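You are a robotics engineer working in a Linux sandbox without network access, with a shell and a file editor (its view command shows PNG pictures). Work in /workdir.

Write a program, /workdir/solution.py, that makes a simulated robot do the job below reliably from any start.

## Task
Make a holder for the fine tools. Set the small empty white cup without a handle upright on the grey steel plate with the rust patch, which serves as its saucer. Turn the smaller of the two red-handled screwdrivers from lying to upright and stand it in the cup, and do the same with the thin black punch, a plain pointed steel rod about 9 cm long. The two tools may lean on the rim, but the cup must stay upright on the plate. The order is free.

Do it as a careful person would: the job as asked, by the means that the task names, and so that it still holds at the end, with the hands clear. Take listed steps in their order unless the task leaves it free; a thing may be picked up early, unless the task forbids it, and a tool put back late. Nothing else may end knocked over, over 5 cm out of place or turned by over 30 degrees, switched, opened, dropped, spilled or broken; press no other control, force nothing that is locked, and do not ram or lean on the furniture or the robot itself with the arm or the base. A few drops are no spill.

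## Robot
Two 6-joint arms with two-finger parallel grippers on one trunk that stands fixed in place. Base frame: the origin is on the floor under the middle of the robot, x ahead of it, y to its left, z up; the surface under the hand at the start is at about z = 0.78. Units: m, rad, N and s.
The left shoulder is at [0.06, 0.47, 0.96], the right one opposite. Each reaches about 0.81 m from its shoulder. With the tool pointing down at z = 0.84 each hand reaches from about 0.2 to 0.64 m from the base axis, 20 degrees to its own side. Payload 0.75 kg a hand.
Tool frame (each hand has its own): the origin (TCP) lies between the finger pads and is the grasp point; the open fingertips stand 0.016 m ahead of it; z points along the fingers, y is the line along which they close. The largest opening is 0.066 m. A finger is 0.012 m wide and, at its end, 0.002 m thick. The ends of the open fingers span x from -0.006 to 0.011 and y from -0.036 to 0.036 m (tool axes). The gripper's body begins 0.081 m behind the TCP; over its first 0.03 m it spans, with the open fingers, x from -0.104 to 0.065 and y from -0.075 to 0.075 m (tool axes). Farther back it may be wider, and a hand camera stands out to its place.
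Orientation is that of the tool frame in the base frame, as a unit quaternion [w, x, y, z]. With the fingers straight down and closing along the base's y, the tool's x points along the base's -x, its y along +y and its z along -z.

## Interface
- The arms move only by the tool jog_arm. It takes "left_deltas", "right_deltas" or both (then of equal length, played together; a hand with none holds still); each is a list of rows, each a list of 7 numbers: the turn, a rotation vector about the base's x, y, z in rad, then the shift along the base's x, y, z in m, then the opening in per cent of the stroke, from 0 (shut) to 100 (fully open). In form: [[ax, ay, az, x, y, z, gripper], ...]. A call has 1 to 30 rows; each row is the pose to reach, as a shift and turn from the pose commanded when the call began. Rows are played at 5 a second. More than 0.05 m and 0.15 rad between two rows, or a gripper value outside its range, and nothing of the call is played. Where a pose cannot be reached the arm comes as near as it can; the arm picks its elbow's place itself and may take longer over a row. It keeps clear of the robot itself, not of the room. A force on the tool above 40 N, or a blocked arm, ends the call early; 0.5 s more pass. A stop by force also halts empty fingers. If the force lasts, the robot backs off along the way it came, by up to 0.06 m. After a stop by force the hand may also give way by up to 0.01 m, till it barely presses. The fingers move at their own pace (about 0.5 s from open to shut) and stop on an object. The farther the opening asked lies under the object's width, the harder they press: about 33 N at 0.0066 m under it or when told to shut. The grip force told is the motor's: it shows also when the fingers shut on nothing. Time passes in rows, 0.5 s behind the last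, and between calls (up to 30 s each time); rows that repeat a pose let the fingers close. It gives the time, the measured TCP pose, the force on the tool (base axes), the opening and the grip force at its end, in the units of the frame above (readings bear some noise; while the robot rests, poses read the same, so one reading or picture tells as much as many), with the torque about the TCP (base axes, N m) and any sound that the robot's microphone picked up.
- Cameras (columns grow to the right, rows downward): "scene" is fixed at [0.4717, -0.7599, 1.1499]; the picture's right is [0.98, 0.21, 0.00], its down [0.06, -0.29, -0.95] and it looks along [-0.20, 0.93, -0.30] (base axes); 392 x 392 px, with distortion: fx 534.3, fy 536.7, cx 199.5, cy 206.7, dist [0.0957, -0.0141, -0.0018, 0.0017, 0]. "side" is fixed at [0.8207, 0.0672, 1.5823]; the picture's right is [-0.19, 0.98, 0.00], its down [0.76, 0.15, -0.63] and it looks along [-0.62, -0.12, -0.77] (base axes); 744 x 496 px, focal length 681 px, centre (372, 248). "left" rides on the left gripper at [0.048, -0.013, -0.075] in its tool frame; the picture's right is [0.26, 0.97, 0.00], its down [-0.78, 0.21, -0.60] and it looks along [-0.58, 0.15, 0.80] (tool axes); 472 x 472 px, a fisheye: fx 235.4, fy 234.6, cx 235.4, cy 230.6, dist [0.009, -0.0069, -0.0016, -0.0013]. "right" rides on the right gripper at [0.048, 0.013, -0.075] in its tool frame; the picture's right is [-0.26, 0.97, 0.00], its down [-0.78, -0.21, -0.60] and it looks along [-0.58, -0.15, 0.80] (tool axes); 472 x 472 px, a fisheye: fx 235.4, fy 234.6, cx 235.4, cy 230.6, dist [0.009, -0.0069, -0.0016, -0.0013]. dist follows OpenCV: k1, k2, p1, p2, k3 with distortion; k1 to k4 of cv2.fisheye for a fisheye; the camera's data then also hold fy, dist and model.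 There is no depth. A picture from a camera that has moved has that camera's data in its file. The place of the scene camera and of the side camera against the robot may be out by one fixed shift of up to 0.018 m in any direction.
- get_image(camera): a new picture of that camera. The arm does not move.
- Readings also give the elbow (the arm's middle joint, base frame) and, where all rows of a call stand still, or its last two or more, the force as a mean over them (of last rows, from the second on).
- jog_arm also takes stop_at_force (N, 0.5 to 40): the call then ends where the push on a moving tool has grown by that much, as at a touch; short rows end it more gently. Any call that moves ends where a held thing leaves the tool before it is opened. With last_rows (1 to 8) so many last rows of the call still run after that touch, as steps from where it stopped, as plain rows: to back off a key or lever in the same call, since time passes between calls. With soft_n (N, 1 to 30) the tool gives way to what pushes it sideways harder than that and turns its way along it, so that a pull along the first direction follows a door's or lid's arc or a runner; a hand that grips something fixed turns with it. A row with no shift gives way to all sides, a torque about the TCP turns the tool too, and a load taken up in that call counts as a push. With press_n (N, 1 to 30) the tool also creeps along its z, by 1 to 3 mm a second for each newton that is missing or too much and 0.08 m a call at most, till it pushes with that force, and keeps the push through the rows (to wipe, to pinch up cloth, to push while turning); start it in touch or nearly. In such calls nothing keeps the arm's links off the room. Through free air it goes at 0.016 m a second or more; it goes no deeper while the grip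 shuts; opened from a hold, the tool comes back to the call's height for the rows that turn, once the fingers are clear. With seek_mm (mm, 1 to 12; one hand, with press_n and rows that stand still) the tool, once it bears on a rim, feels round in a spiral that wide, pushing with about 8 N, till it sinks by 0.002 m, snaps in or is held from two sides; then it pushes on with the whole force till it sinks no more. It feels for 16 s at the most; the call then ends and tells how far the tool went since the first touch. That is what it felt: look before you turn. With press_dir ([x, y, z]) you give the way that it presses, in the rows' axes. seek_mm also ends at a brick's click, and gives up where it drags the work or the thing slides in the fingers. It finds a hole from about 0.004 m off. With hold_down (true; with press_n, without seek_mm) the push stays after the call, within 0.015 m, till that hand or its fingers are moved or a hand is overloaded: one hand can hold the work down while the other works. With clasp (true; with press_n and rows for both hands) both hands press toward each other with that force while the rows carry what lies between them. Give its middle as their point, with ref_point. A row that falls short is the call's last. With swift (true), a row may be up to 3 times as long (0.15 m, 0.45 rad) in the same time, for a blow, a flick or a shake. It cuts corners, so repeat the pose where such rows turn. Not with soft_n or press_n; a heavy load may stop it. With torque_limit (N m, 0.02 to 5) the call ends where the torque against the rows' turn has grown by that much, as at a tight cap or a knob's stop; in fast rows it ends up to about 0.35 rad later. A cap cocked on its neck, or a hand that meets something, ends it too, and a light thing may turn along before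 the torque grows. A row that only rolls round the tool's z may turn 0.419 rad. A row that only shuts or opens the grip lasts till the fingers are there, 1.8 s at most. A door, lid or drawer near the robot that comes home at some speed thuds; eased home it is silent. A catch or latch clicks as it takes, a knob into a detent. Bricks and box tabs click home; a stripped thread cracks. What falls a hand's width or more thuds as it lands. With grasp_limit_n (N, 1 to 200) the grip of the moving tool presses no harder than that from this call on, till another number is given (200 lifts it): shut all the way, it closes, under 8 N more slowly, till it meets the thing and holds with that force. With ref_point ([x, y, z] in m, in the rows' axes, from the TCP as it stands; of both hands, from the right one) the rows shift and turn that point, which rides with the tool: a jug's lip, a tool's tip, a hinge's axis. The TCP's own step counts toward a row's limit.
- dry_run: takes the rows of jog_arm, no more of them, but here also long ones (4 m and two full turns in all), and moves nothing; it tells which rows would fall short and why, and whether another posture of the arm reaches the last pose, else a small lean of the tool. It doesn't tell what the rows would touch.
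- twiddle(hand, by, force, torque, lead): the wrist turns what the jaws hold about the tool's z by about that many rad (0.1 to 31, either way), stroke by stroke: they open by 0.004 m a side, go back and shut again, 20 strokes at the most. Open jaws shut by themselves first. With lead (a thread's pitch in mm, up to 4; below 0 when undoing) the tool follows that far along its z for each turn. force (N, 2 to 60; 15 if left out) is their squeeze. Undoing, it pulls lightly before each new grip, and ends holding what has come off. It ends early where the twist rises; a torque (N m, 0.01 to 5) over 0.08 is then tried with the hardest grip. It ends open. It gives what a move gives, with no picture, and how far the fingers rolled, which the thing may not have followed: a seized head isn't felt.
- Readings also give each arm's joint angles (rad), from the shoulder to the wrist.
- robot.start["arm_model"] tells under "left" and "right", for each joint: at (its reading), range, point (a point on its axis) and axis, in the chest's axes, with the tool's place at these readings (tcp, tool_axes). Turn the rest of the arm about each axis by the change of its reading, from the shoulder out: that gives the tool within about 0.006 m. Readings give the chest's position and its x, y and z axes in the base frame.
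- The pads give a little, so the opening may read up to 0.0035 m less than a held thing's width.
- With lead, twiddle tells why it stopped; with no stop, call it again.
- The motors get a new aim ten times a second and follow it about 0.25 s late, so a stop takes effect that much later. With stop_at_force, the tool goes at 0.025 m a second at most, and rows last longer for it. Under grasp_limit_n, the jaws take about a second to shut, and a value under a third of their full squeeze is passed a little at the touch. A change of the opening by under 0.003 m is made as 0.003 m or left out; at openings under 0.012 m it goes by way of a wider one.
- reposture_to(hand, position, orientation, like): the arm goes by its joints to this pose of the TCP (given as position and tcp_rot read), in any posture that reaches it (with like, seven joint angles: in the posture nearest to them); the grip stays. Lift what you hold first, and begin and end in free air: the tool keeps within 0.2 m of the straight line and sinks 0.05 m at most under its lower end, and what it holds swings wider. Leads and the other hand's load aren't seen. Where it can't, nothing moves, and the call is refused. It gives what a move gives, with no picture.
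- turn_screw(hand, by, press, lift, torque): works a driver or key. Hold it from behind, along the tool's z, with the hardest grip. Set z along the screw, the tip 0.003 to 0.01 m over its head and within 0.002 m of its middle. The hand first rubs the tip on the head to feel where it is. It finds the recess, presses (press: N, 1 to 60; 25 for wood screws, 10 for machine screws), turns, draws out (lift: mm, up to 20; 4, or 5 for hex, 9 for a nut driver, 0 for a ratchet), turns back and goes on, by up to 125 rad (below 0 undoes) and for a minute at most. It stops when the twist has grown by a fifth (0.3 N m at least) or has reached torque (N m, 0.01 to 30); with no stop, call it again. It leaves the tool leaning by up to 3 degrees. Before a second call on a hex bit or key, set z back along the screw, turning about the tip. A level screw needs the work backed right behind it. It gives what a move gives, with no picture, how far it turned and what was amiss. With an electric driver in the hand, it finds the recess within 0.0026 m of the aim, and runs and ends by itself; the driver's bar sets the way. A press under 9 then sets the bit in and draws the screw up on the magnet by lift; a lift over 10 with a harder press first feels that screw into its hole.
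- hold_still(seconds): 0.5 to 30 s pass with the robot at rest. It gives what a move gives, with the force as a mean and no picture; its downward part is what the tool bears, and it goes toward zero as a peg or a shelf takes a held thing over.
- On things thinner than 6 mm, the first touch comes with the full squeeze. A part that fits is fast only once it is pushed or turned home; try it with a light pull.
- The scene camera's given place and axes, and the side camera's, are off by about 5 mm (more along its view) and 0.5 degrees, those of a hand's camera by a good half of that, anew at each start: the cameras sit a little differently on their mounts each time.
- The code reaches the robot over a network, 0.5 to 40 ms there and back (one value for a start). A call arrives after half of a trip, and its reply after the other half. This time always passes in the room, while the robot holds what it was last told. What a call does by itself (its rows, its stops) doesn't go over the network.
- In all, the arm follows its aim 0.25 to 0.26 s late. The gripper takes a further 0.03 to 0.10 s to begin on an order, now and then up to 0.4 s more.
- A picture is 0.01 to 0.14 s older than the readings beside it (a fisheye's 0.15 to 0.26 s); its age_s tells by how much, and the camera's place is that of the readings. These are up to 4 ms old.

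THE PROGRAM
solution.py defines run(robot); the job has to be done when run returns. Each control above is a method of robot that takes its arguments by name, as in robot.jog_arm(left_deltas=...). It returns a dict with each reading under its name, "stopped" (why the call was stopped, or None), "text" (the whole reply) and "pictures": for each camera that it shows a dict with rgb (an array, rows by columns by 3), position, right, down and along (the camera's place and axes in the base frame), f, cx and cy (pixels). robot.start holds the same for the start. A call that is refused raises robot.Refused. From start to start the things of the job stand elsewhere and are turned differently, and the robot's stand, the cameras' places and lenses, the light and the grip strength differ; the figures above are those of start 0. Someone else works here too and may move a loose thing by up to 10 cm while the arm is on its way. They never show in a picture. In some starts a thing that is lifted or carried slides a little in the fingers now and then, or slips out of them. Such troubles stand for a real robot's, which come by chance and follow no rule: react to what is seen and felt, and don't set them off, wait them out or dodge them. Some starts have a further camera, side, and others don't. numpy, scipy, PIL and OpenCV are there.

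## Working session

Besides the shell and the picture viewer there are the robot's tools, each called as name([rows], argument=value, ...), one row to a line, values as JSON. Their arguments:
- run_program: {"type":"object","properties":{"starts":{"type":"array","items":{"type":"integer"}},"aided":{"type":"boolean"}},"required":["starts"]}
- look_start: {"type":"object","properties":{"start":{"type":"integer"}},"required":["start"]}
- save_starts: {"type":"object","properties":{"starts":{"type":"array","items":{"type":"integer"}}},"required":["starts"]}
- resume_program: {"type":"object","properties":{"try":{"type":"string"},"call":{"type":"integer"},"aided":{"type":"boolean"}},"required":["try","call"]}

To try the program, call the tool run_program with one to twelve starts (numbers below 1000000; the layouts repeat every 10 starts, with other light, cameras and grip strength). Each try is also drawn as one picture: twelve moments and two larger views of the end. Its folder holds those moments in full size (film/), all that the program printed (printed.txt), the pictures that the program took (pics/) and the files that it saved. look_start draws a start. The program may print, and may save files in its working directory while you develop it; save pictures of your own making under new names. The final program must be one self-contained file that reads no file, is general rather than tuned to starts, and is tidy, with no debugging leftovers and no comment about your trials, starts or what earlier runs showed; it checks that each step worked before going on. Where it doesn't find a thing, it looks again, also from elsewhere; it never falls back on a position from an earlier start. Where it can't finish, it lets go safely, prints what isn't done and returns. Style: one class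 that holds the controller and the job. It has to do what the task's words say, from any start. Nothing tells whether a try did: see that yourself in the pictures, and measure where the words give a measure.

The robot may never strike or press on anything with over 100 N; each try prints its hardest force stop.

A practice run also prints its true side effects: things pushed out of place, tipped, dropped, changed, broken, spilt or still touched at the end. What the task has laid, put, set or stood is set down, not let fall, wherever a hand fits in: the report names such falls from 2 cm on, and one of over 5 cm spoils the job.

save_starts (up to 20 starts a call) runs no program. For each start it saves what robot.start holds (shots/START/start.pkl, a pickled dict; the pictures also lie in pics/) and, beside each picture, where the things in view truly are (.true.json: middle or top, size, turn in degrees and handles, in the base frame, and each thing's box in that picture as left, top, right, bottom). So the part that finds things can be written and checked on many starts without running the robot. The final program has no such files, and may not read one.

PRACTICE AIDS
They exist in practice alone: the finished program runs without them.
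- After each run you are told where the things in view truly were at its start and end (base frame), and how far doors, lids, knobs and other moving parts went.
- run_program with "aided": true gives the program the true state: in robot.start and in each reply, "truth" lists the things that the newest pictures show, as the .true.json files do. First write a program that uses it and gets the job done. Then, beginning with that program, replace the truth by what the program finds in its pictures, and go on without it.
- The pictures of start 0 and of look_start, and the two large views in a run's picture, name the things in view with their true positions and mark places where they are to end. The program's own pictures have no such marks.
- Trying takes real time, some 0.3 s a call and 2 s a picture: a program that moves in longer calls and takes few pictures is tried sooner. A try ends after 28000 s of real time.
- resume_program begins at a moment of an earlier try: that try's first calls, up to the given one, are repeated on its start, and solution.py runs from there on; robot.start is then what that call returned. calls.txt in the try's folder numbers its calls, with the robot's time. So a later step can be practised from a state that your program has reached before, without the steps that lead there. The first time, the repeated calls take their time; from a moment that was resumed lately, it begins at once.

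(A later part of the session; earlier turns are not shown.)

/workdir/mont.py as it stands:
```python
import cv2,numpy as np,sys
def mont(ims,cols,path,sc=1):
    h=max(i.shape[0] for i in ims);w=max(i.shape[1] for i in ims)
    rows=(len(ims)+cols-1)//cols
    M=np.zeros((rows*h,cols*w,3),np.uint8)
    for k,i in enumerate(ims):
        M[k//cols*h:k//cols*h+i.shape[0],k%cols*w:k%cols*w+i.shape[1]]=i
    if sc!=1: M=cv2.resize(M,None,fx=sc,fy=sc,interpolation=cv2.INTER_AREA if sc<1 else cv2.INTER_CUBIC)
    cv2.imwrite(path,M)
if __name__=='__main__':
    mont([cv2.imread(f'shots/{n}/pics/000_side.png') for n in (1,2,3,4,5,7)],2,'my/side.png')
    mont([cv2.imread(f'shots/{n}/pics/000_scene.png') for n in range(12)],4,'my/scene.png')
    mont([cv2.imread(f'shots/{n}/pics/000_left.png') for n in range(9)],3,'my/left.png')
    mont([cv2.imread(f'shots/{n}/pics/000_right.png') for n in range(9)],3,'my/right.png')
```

View /workdir/my/side.png

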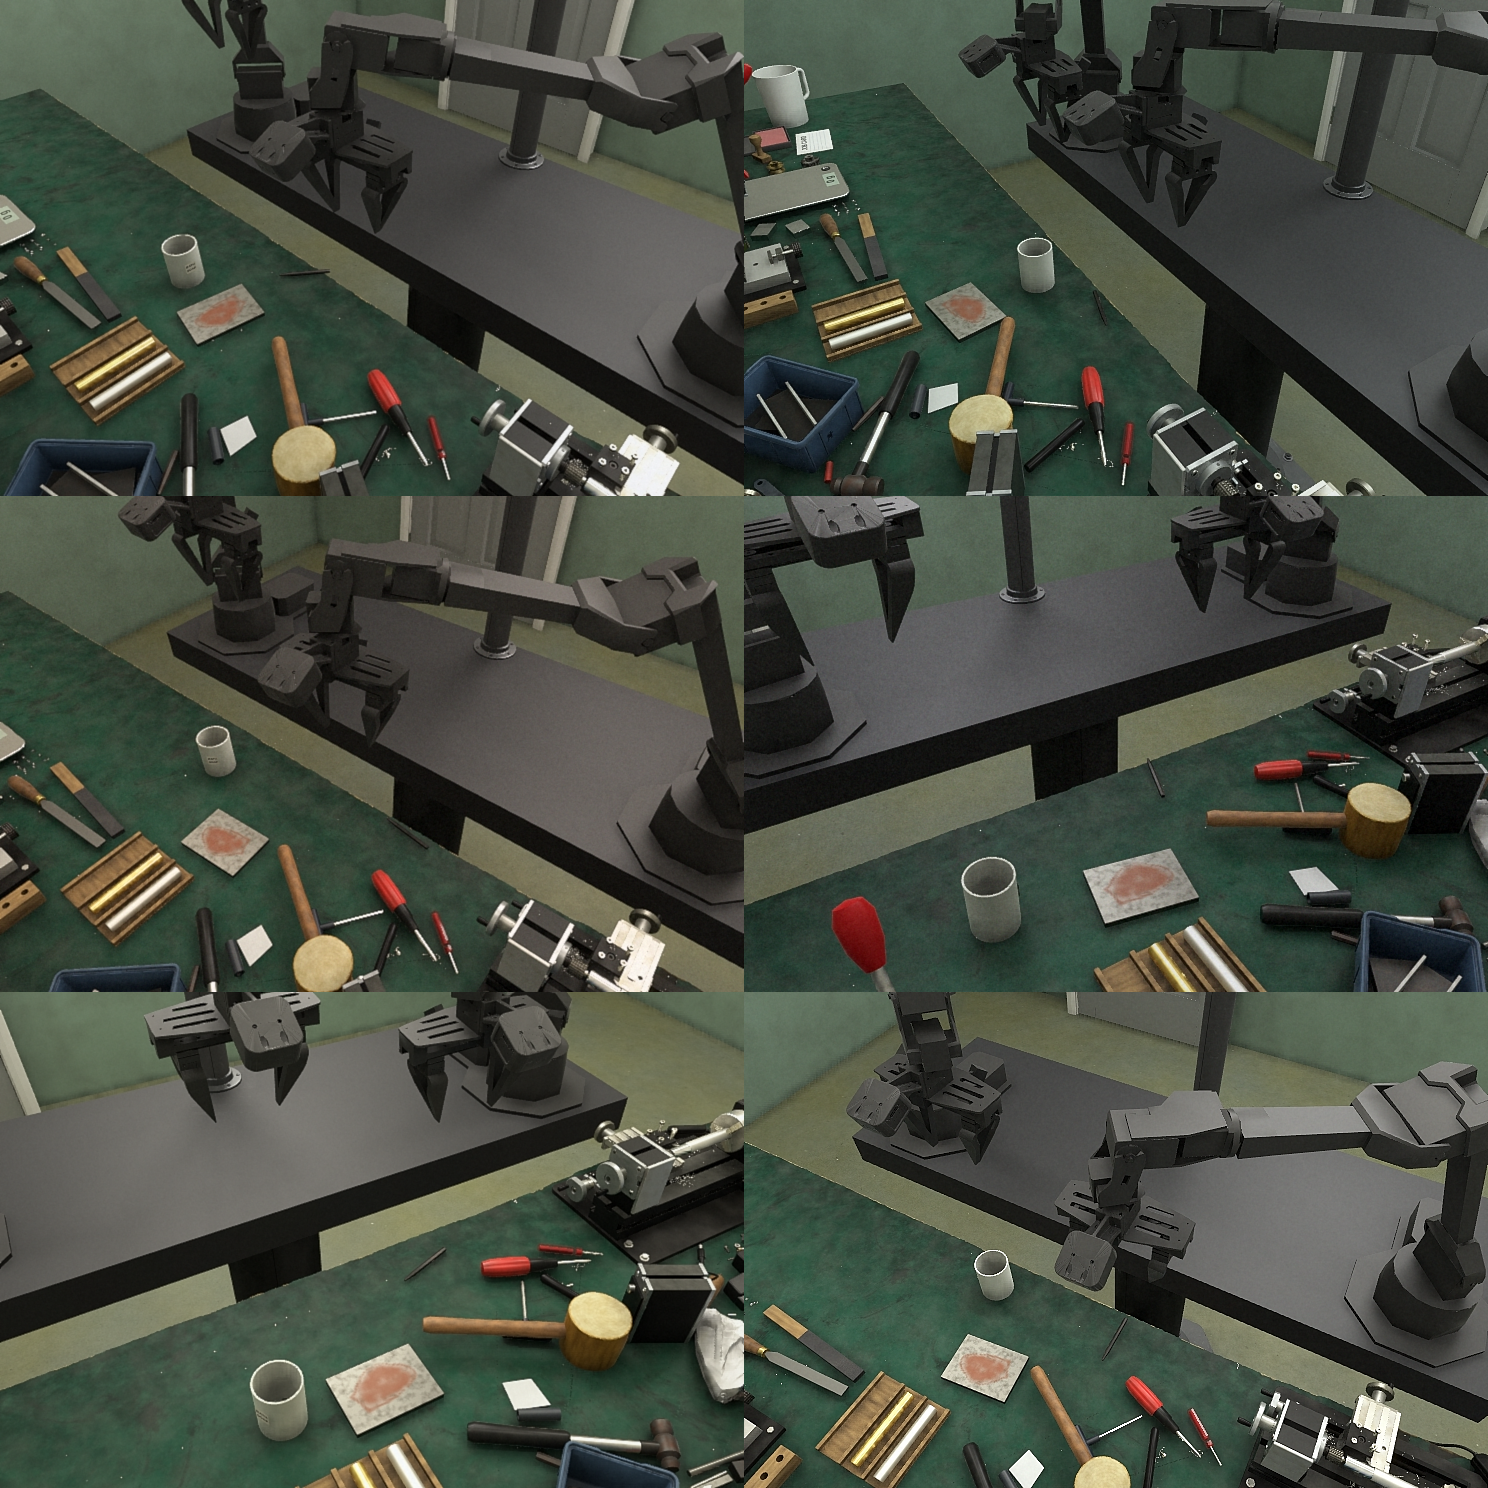

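View /workdir/my/scene.png

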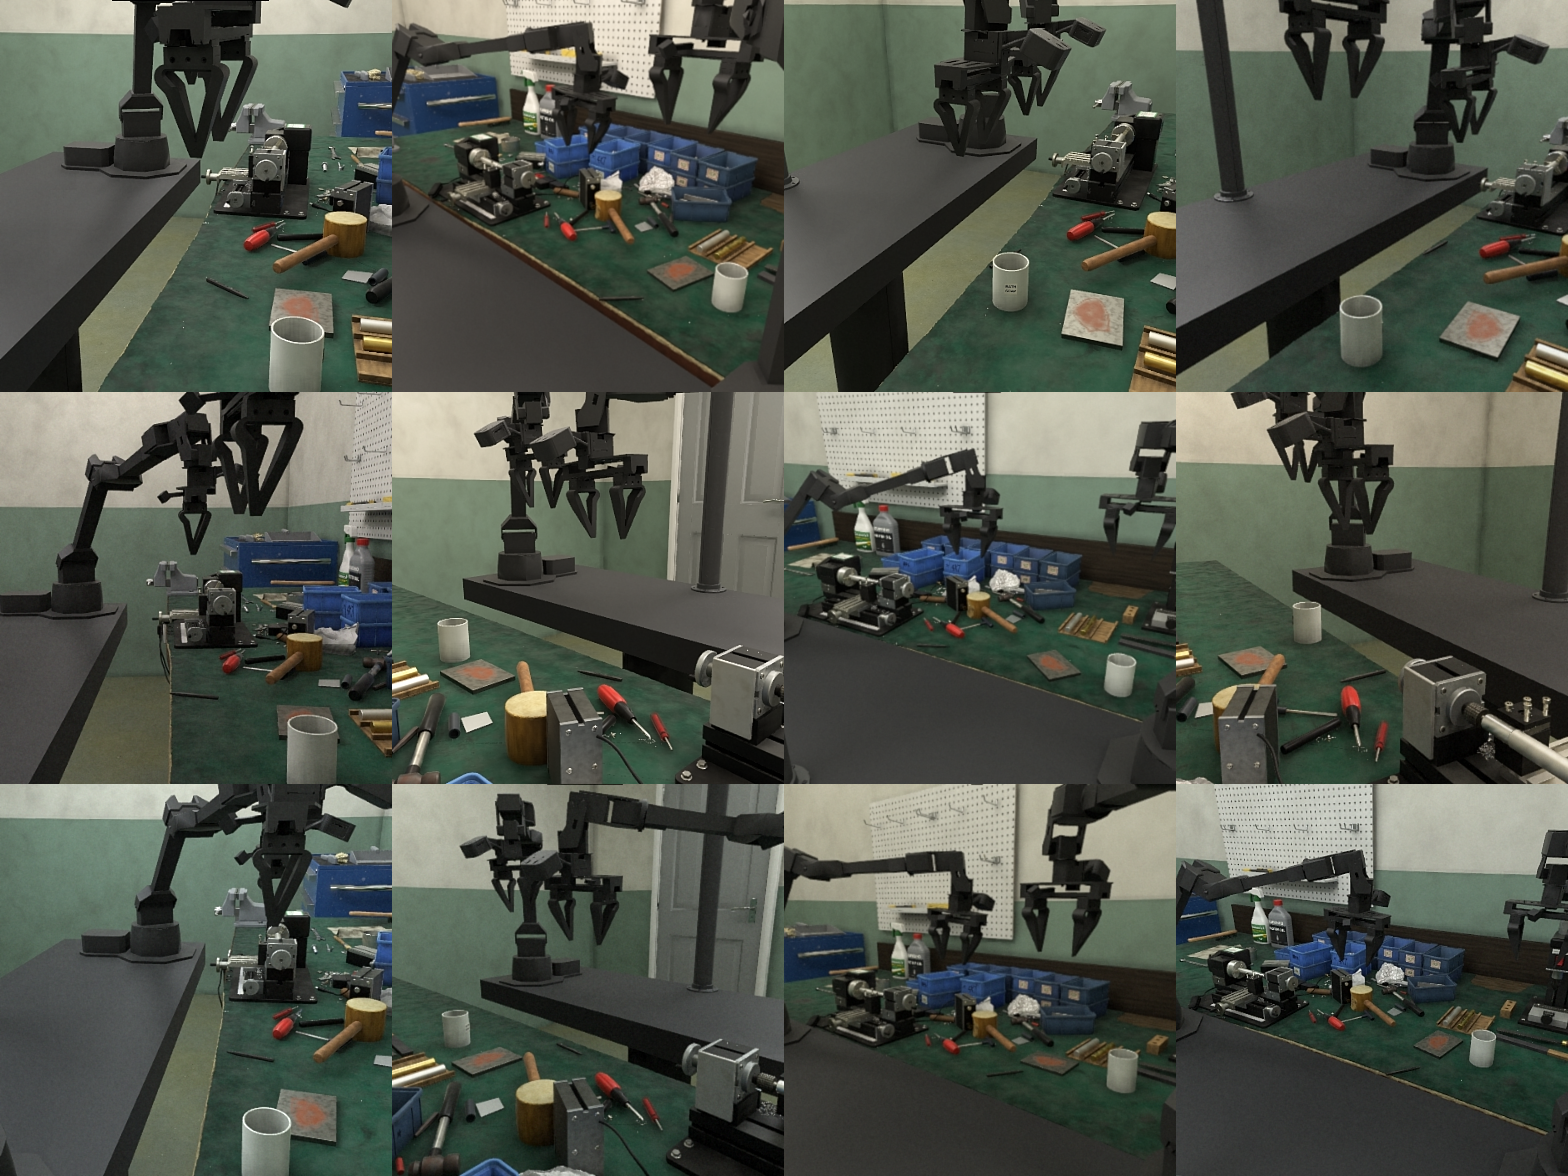

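View /workdir/my/left.png

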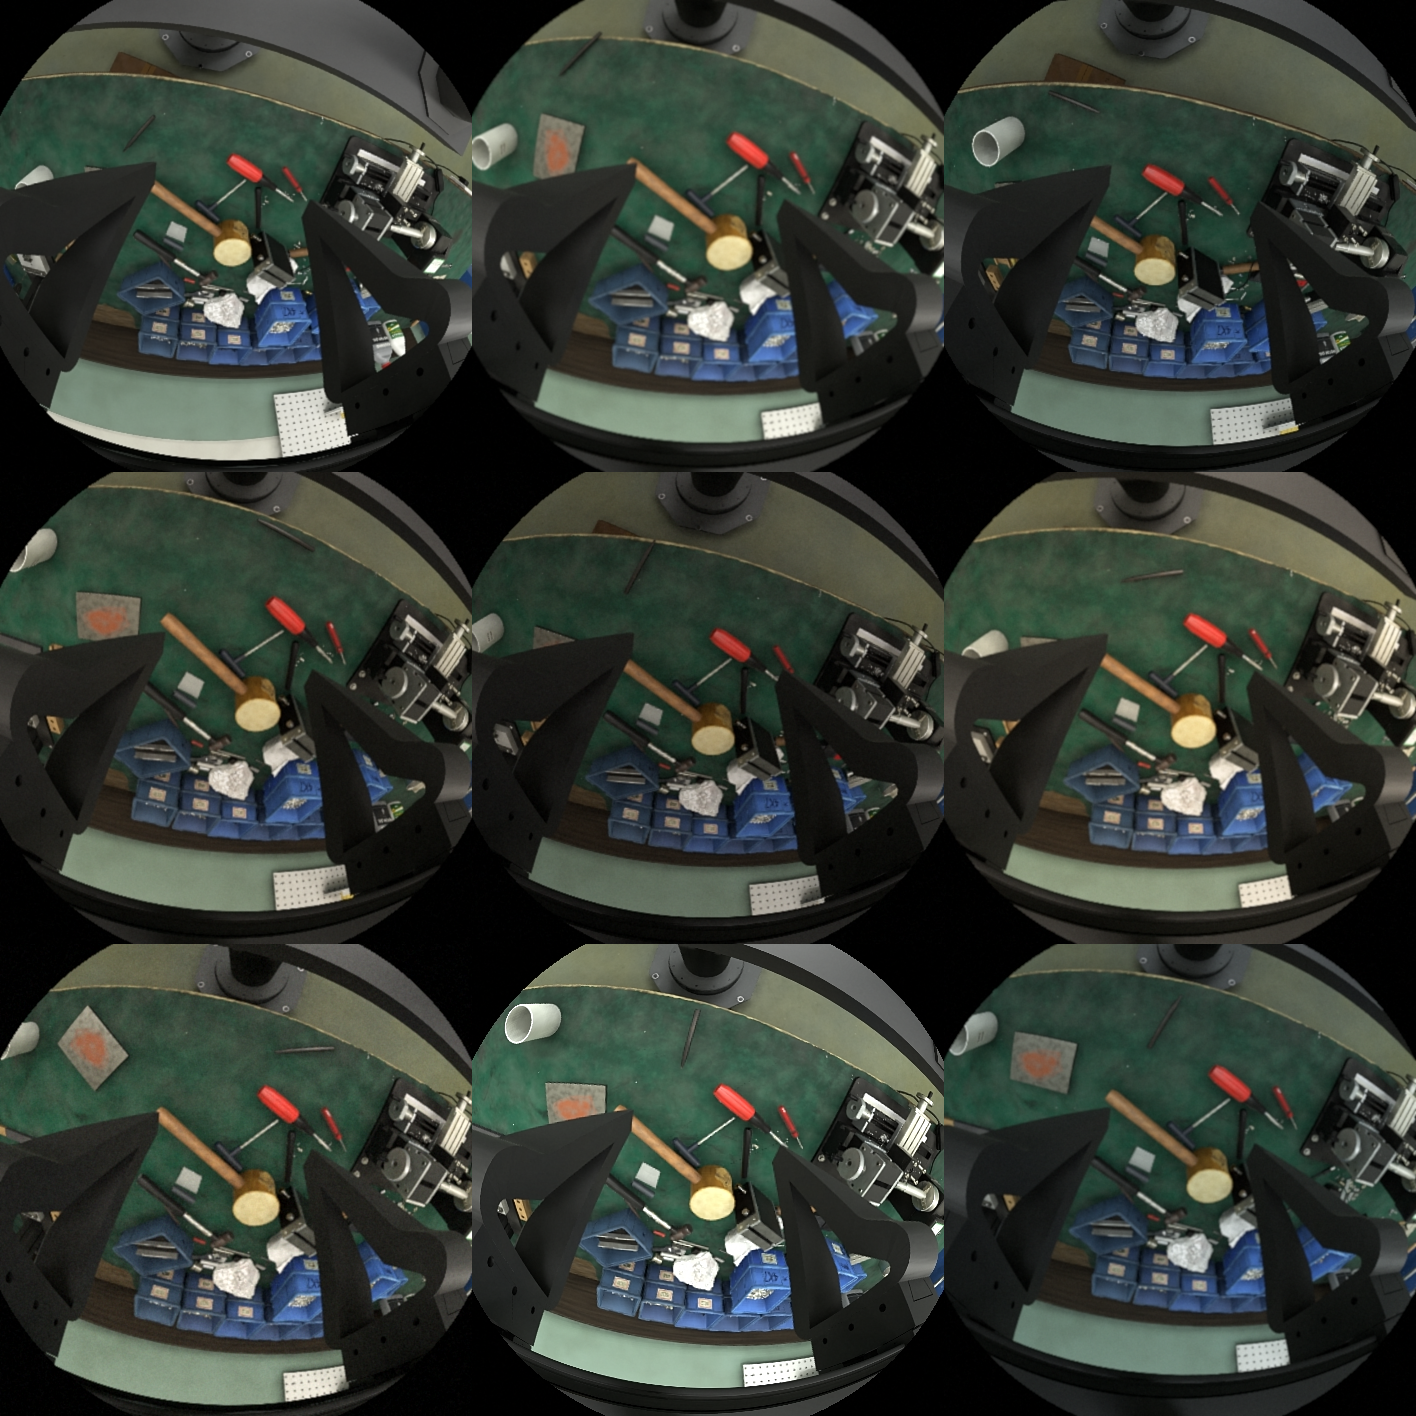

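```bash
cd /workdir; cat > geo.py <<'E'
import numpy as np, cv2, pickle, json, glob
from scipy.spatial.transform import Rotation as Rot
def camR(p):
    R=np.array([p['right'],p['down'],p['along']],float).T
    u,_,v=np.linalg.svd(R); return u@v
def proj_cam(p,X):
    X=np.atleast_2d(X); d=np.array(p.get('dist',[0]*5),float)
    if p.get('model')=='fisheye':
        r=np.hypot(X[:,0],X[:,1])+1e-12; th=np.arctan2(r,X[:,2])
        td=th*(1+d[0]*th**2+d[1]*th**4+d[2]*th**6+d[3]*th**8)
        x=X[:,0]/r*td;y=X[:,1]/r*td
    else:
        a=X[:,0]/X[:,2];b=X[:,1]/X[:,2];r2=a*a+b*b
        k=1+d[0]*r2+d[1]*r2**2+d[4]*r2**3
        x=a*k+2*d[2]*a*b+d[3]*(r2+2*a*a);y=b*k+d[2]*(r2+2*b*b)+2*d[3]*a*b
    return np.c_[p['f']*x+p['cx'],p.get('fy',p['f'])*y+p['cy']]
def proj(p,X,R=None,t=None):
    R=camR(p) if R is None else R; t=np.array(p['position']) if t is None else t
    return proj_cam(p,(np.atleast_2d(X)-t)@R)
def truth(n):
    th={}
    for f in glob.glob(f'shots/{n}/pics/*.true.json'):
        for t in json.load(open(f))['things']: th[t['name']]=t
    return th
def ortho(p,z,x0,x1,y0,y1,res,R=None,t=None):
    xs=np.arange(x0,x1,res);ys=np.arange(y0,y1,res)
    X,Y=np.meshgrid(xs,ys,indexing='ij')
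    uv=proj(p,np.c_[X.ravel(),Y.ravel(),np.full(X.size,z)],R,t).astype(np.float32).reshape(*X.shape,2)
    return cv2.remap(p['rgb'],uv[...,0],uv[...,1],cv2.INTER_CUBIC)
E
cat > t1.py <<'E'
from geo import *
from mont import mont
ims=[]
for n in (0,3,7):
    s=pickle.load(open(f'shots/{n}/start.pkl','rb')); th=truth(n)
    for c in ('left','right','side'):
        p=s['pictures'][c]
        o=ortho(p,0.785,0.2,0.65,-0.4,0.4,0.0013)[...,::-1].copy()
        for k in ['soap cup','steel plate','small screwdriver','centre punch','large screwdriver']:
            t=th[k];a=np.radians(t['yaw']);u=np.array([np.cos(a),np.sin(a)]);v=np.array([-u[1],u[0]])
            P=np.array([np.array(t['centre'][:2])+i*u*t['size'][0]/2+j*v*t['size'][1]/2 for i,j in((1,1),(1,-1),(-1,-1),(-1,1))])
            cv2.polylines(o,[np.int32(np.c_[(P[:,1]+.4)/.0013,(P[:,0]-.2)/.0013]*16)],True,(255,0,255),1,cv2.LINE_AA,4)
        ims.append(o)
mont(ims,3,'my/o.png')
E
python3 t1.py
```

```text
(no output)
```

View /workdir/my/o.png

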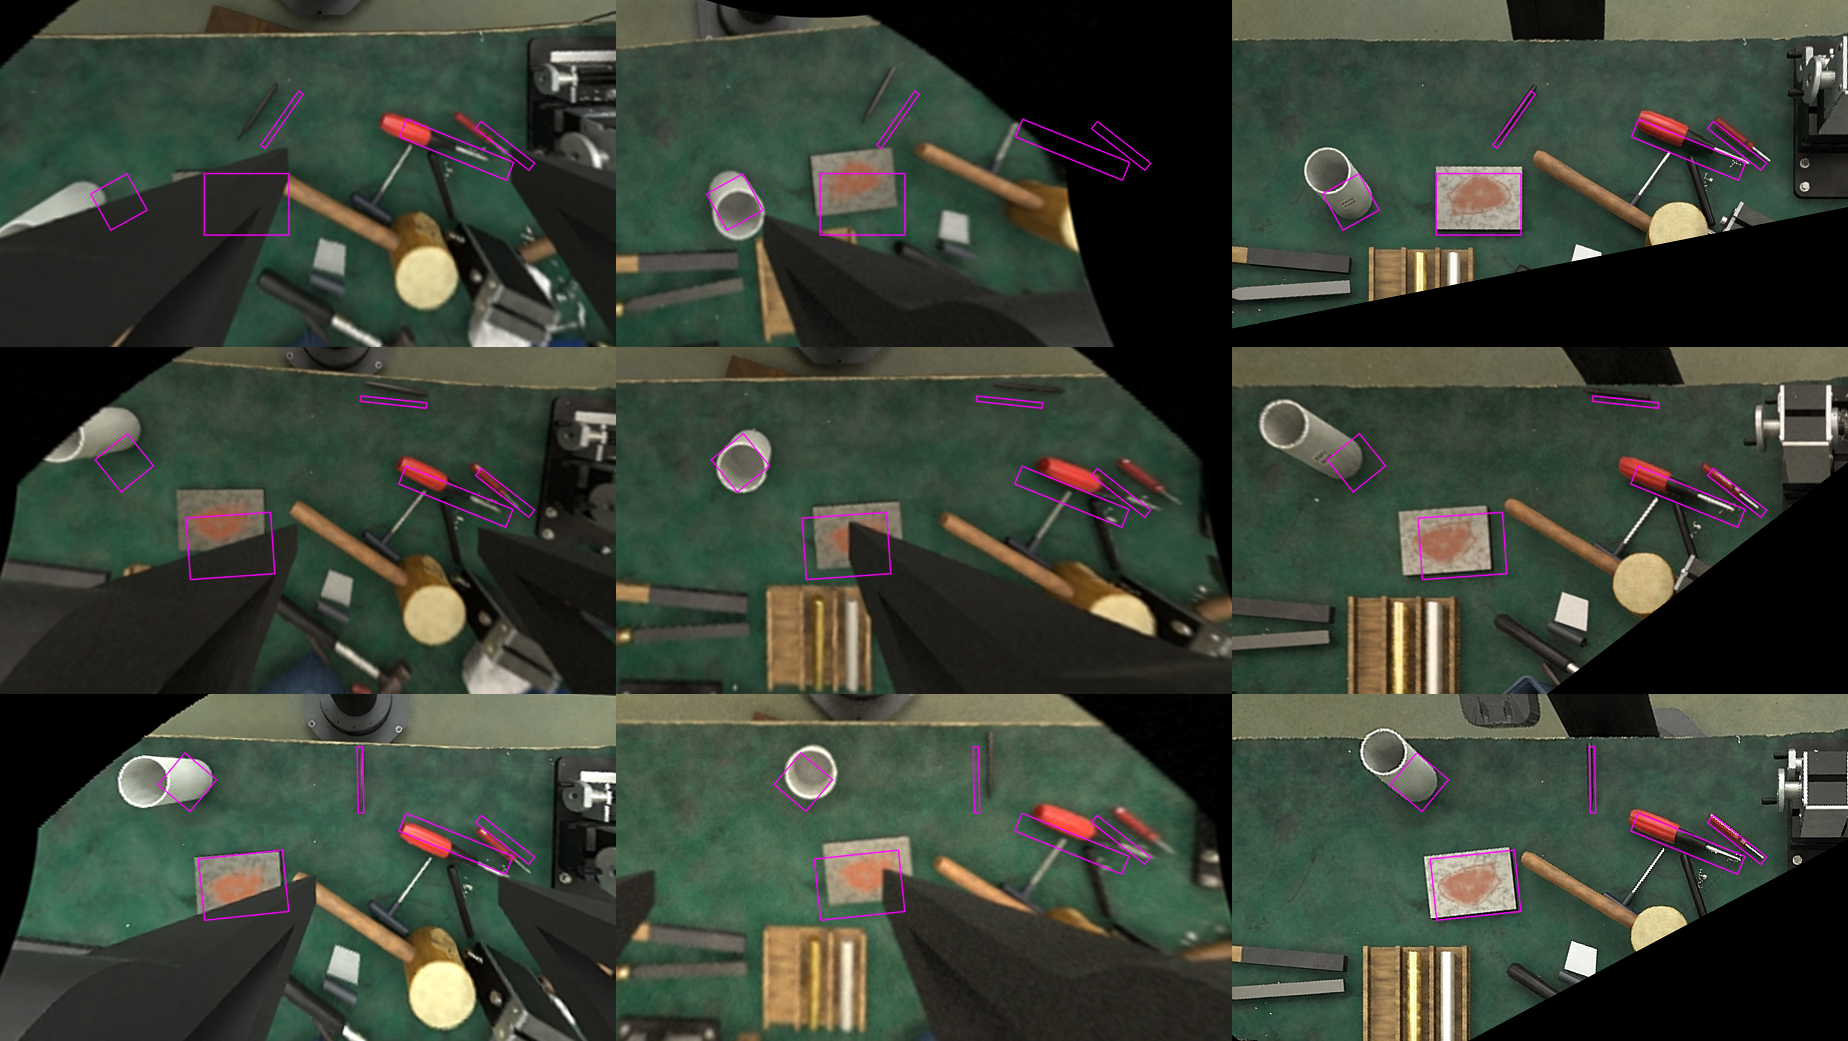

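```bash
cd /workdir; cat > solution.py <<'E'
import numpy as np, pickle, time
from scipy.spatial.transform import Rotation as Rot
def quatR(q): return Rot.from_quat([q[1],q[2],q[3],q[0]]).as_matrix()
def pose(yaw,tilt,roll=0):
    # yaw: heading of tool -x ; tilt>0 fingers swing toward heading
    return Rot.from_euler('z',yaw,degrees=True).as_matrix()@Rot.from_euler('y',-tilt,degrees=True).as_matrix()@Rot.from_euler('x',roll,degrees=True).as_matrix()@np.diag([-1.,1,-1])
class J:
    def __init__(s,robot):
        s.r=robot; s.last=robot.start; s.log=[]
        s.cmd={h:(np.array(s.last[h+'_position']),quatR(s.last[h+'_tcp_rot'])) for h in('left','right')}
        s.g={'left':100,'right':100}
    def move(s,h,p,R,g=None,step=0.03,**kw):
        p=np.array(p,float);p0,R0=s.cmd[h]; g=s.g[h] if g is None else g
        rv=Rot.from_matrix(R@R0.T).as_rotvec(); d=p-p0
        n=int(max(1,np.ceil(np.linalg.norm(d)/step),np.ceil(np.linalg.norm(rv)/0.12)))
        rows=[list(rv*k/n)+list(d*k/n)+[g] for k in range(1,n+1)]
        rows+= [rows[-1]]*2
        t=time.time()
        o=s.r.jog_arm(**{h+'_deltas':rows[:30]},**kw); s.last=o; s.cmd[h]=(p,R); s.g[h]=g
        e=np.array(o[h+'_position'])-p
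        print(h,np.round(p,3),'err',np.round(e*1000,1),np.round(np.degrees(Rot.from_matrix(quatR(o[h+'_tcp_rot'])@R.T).as_rotvec()),1),'F',o[h+'_contact_force'],o['stopped'],list(o['pictures']),'t',o['t'],round(time.time()-t,1),o[h+'_joint angles'])
        return o
    def pic(s,c):
        o=s.r.get_image(camera=c); s.log.append((c,o,s.last)); return o
def run(robot):
    j=J(robot)
    print([a for a in dir(robot) if a[0]!='_'])
    o=j.move('left',[0.33,0.2,1.0],pose(0,0)); print(o['text'])
    o=j.pic('left'); print(o['text'],o.keys())
    for p,R in [([0.33,0.2,0.93],pose(0,-25)),([0.33,0.05,0.93],pose(0,-25)),([0.36,0.0,0.88],pose(0,-25)),([0.36,0.0,0.88],pose(-45,-25)),([0.36,0.0,0.88],pose(45,0)),([0.36,0.2,0.88],pose(52,30)),([0.37,0.23,0.85],pose(52,30)),([0.36,0.1,0.95],pose(-50,30)),([0.42,-0.05,0.93],pose(-55,60)),([0.42,-0.05,0.9],pose(-55,80)),([0.36,0.1,0.98],pose(-30,0))]:
        j.move('left',p,R); j.pic('left')
        if p[2]<0.9: j.pic('side')
    j.move('left',[0.3,0.2,1.05],pose(0,0),g=0); j.pic('left')
    for p,R in [([0.40,-0.25,0.98],pose(0,-25)),([0.42,-0.25,0.9],pose(0,-25)),([0.45,-0.25,0.9],pose(0,0)),([0.42,-0.1,0.9],pose(30,-20)),([0.36,-0.03,0.86],pose(55,-20))]:
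        j.move('right',p,R); j.pic('right')
    print(robot.dry_run(right_deltas=[[0,0,0,0.5,0,0,100]])['text'])
    # small steps
    for k in range(6):
        p,R=j.cmd['right']; j.move('right',p+[0.002,0,0],R)
    for k in range(6):
        p,R=j.cmd['right']; j.move('right',p+[0,0.002,0],R)
    for k in range(6):
        p,R=j.cmd['right']; j.move('right',p+[0,0,0.002],R)
    j.move('right',[0.36,-0.12,0.83],pose(30,0),g=40)
    for k in range(16):
        p,R=j.cmd['right']; j.move('right',p+[0,0,-0.003],R)
    j.pic('right');j.pic('side');j.pic('scene')
    j.move('right',[0.36,-0.12,0.9],pose(30,0))
    pickle.dump((robot.start,j.log),open('log.pkl','wb'))
E
```

```text
(no output)
```

run_program(starts=[0], aided=true)

```text
start 0: the program ran to its end; ended at 78 s after 81 calls; force stops 0; side effects: none; picture: runs/002_start0/film.png
truly, at the start (base frame, m): soap cup middle [0.462, -0.246, 0.815], turned 119.0 degrees; steel plate middle [0.465, -0.08, 0.784], turned -90.0 degrees; small screwdriver middle [0.389, 0.256, 0.786], turned -128.0 degrees; centre punch middle [0.355, -0.034, 0.783], turned 145.0 degrees; tailstock handwheel middle [0.376, 0.312, 0.883], turned to -0.0 degrees (shut 0.0, open 360.0); drill lever middle [0.686, -0.395, 1.043], turned to -0.0 degrees (shut 0.0, open 72.0); large screwdriver middle [0.394, 0.193, 0.792], turned -112.0 degrees; emery stick middle [0.541, -0.355, 0.785], turned 85.0 degrees; drill switch middle [0.689, -0.35, 0.972], turned to 0.0 degrees (shut 0.0, open 24.0); t-handle key middle [0.445, 0.135, 0.784], turned -35.0 degrees; drill quill middle [0.72, -0.35, 0.948], slid to -0.0 (shut 0.0, open 0.036); hand file middle [0.588, -0.364, 0.791], turned 94.0 degrees; black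 lever middle [0.455, 0.202, 0.787], turned -162.0 degrees; socket screw middle [0.439, 0.214, 0.783], turned 71.0 degrees; feed handwheel middle [0.312, 0.33, 0.815], turned to 0.0 degrees (shut 0.0, open 360.0); wooden mallet middle [0.49, 0.096, 0.811], turned -90.0 degrees
truly, at the end (base frame, m): soap cup middle [0.462, -0.246, 0.815], turned 119.0 degrees; steel plate middle [0.465, -0.08, 0.784], turned -90.0 degrees; small screwdriver middle [0.389, 0.256, 0.786], turned -128.0 degrees; centre punch middle [0.355, -0.034, 0.783], turned 145.0 degrees; tailstock handwheel middle [0.376, 0.312, 0.883], turned to -0.0 degrees (shut 0.0, open 360.0); brass bar middle [0.595, -0.154, 0.791], turned 86.0 degrees; aluminium bar middle [0.595, -0.111, 0.791], turned 87.0 degrees; bar tray middle [0.595, -0.153, 0.785], turned -90.0 degrees; sheet offcut middle [0.546, 0.055, 0.781], turned -90.0 degrees; t-handle key middle [0.445, 0.135, 0.784], turned -35.0 degrees; large screwdriver middle [0.394, 0.193, 0.792], turned -112.0 degrees; emery stick middle [0.541, -0.355, 0.785], turned 85.0 degrees; feed handwheel middle [0.312, 0.33, 0.815], turned to 0.0 degrees (shut 0.0, open 360.0); spacer tube middle [0.576, 0.052, 0.787], turned -117.0 degrees; black lever middle [0.455, 0.202, 0.787], turned -162.0 degrees; swarf tangle middle [0.33, 0.398, 0.829], turned -90.0 degrees
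truly, parts that move: tailstock handwheel turns from 0 (shut) to 360 (open) degrees: -0 at the start, -0 to -0 on the way, -0 at the end; drill lever turns from 0 (shut) to 72 (open) degrees: -0 at the start, -0 to -0 on the way, -0 at the end; drill switch turns from 0 (shut) to 24 (open) degrees: 0 at the start, 0 to 0 on the way, 0 at the end; drill quill slides from 0 (shut) to 36 (open) mm: -0 at the start, -0 to -0 on the way, -0 at the end; feed handwheel turns from 0 (shut) to 360 (open) degrees: 0 at the start, 0 to 0 on the way, 0 at the end; motor shaft turns from 0 (shut) to 360 (open) degrees: -0 at the start, -0 to -0 on the way, -0 at the end; cross slide slides from -22 (shut) to 9 (open) mm: -0 at the start, -0 to -0 on the way, -0 at the end; live centre turns from 0 (shut) to 360 (open) degrees: 0 at the start, 0 to 0 on the way, 0 at the end
, 0.339]
right [ 0.36  -0.12   0.824] err [-12.  -14.2 -12.4] [-0.3  0.2  0.1] F [8.4, 12.3, -2.3] None [] t 60.3 1.4 [0.862, 0.527, 0.0, 1.679, -0.002, 0.942, 0.339]
right [ 0.36  -0.12   0.821] err [-11.4 -13.5  -9.6] [-0.1  0.1  0. ] F [3.2, 4.6, -1.0] None [] t 61.4 0.9 [0.862, 0.527, 0.0, 1.679, -0.002, 0.937, 0.339]
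right [ 0.36  -0.12   0.818] err [-11.1 -14.   -7.7] [ 0.1 -0.2  0. ] F [6.1, 9.0, -1.1] None [] t 62.5 1.4 [0.86, 0.527, 0.0, 1.686, -0.002, 0.927, 0.339]
right [ 0.36  -0.12   0.815] err [-10.5 -13.5  -4.9] [ 0.3 -0.4  0. ] F [4.5, 5.2, 0.9] None [] t 63.7 1.3 [0.86, 0.527, 0.0, 1.686, -0.002, 0.922, 0.339]
right [ 0.36  -0.12   0.812] err [-10.1 -12.9  -2.6] [ 0.5 -0.6 -0.1] F [4.6, 4.6, 2.7] None [] t 64.8 1.1 [0.86, 0.527, 0.0, 1.689, -0.002, 0.913, 0.339]
right [ 0.36  -0.12   0.809] err [ -9.6 -12.4   0.2] [ 0.8 -0.7 -0.1] F [-1.7, -2.2, 4.4] None [] t 65.9 1.6 [0.86, 0.527, 0.0, 1.689, -0.002, 0.908, 0.339]
right [ 0.36  -0.12   0.806] err [ -9.3 -11.9   0.1] [ 0.8 -0.7 -0.1] F [-0.7, -0.8, 5.1] None [] t 67.0 1.3 [0.86, 0.534, 0.0, 1.691, -0.002, 0.899, 0.339]
right [ 0.36  -0.12   0.803] err [ -8.7 -11.8  -0.4] [ 0.8 -0.7 -0.1] F [-0.3, 1.1, 5.4] None [] t 68.2 1.3 [0.86, 0.541, 0.0, 1.691, -0.002, 0.89, 0.339]
right [ 0.36 -0.12  0.8 ] err [ -8.5 -11.1  -0.2] [ 1.  -0.9 -0.1] F [1.3, 2.2, 5.9] None [] t 69.3 1.4 [0.86, 0.546, 0.0, 1.691, -0.002, 0.881, 0.339]
right [ 0.36  -0.12   0.797] err [ -8.4 -11.3   1.4] [ 1.  -0.9 -0.1] F [2.1, 2.7, 5.4] None [] t 70.5 1.4 [0.86, 0.55, 0.0, 1.693, -0.002, 0.876, 0.339]
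right [ 0.36  -0.12   0.794] err [ -8.3 -11.2   2.6] [ 1.  -0.9 -0.1] F [1.3, 2.6, 9.8] None [] t 71.6 1.9 [0.86, 0.553, 0.0, 1.695, -0.002, 0.871, 0.339]
right [ 0.36  -0.12   0.791] err [ -8.3 -11.2   5.6] [ 1.  -1.  -0.1] F [0.9, 1.5, 15.9] None [] t 72.7 1.4 [0.86, 0.553, 0.0, 1.695, -0.002, 0.871, 0.339]
right [ 0.36  -0.12   0.788] err [ -8.2 -11.1   8.6] [ 1.  -1.  -0.2] F [-1.3, -0.6, 21.2] None [] t 73.8 1.6 [0.86, 0.553, 0.0, 1.695, -0.002, 0.869, 0.34]
right [ 0.36  -0.12   0.785] err [ -8.2 -11.   11.6] [ 1.  -1.  -0.2] F [-6.7, -5.7, 25.1] None [] t 75.0 1.4 [0.86, 0.553, 0.0, 1.695, -0.002, 0.867, 0.34]
right [ 0.36  -0.12   0.782] err [ -8.2 -10.9  14.6] [ 1.2 -1.  -0.2] F [-7.6, -7.0, 30.6] None [] t 76.1 1.6 [0.86, 0.553, 0.0, 1.695, -0.002, 0.867, 0.342]
right [ 0.36 -0.12  0.9 ] err [-12.7 -16.5 -18. ] [-1.   0.7 -0.3] F [0.9, 1.6, -7.4] None [] t 77.9 2.2 [0.86, 0.408, 0.0, 1.611, -0.002, 1.143, 0.34]
```

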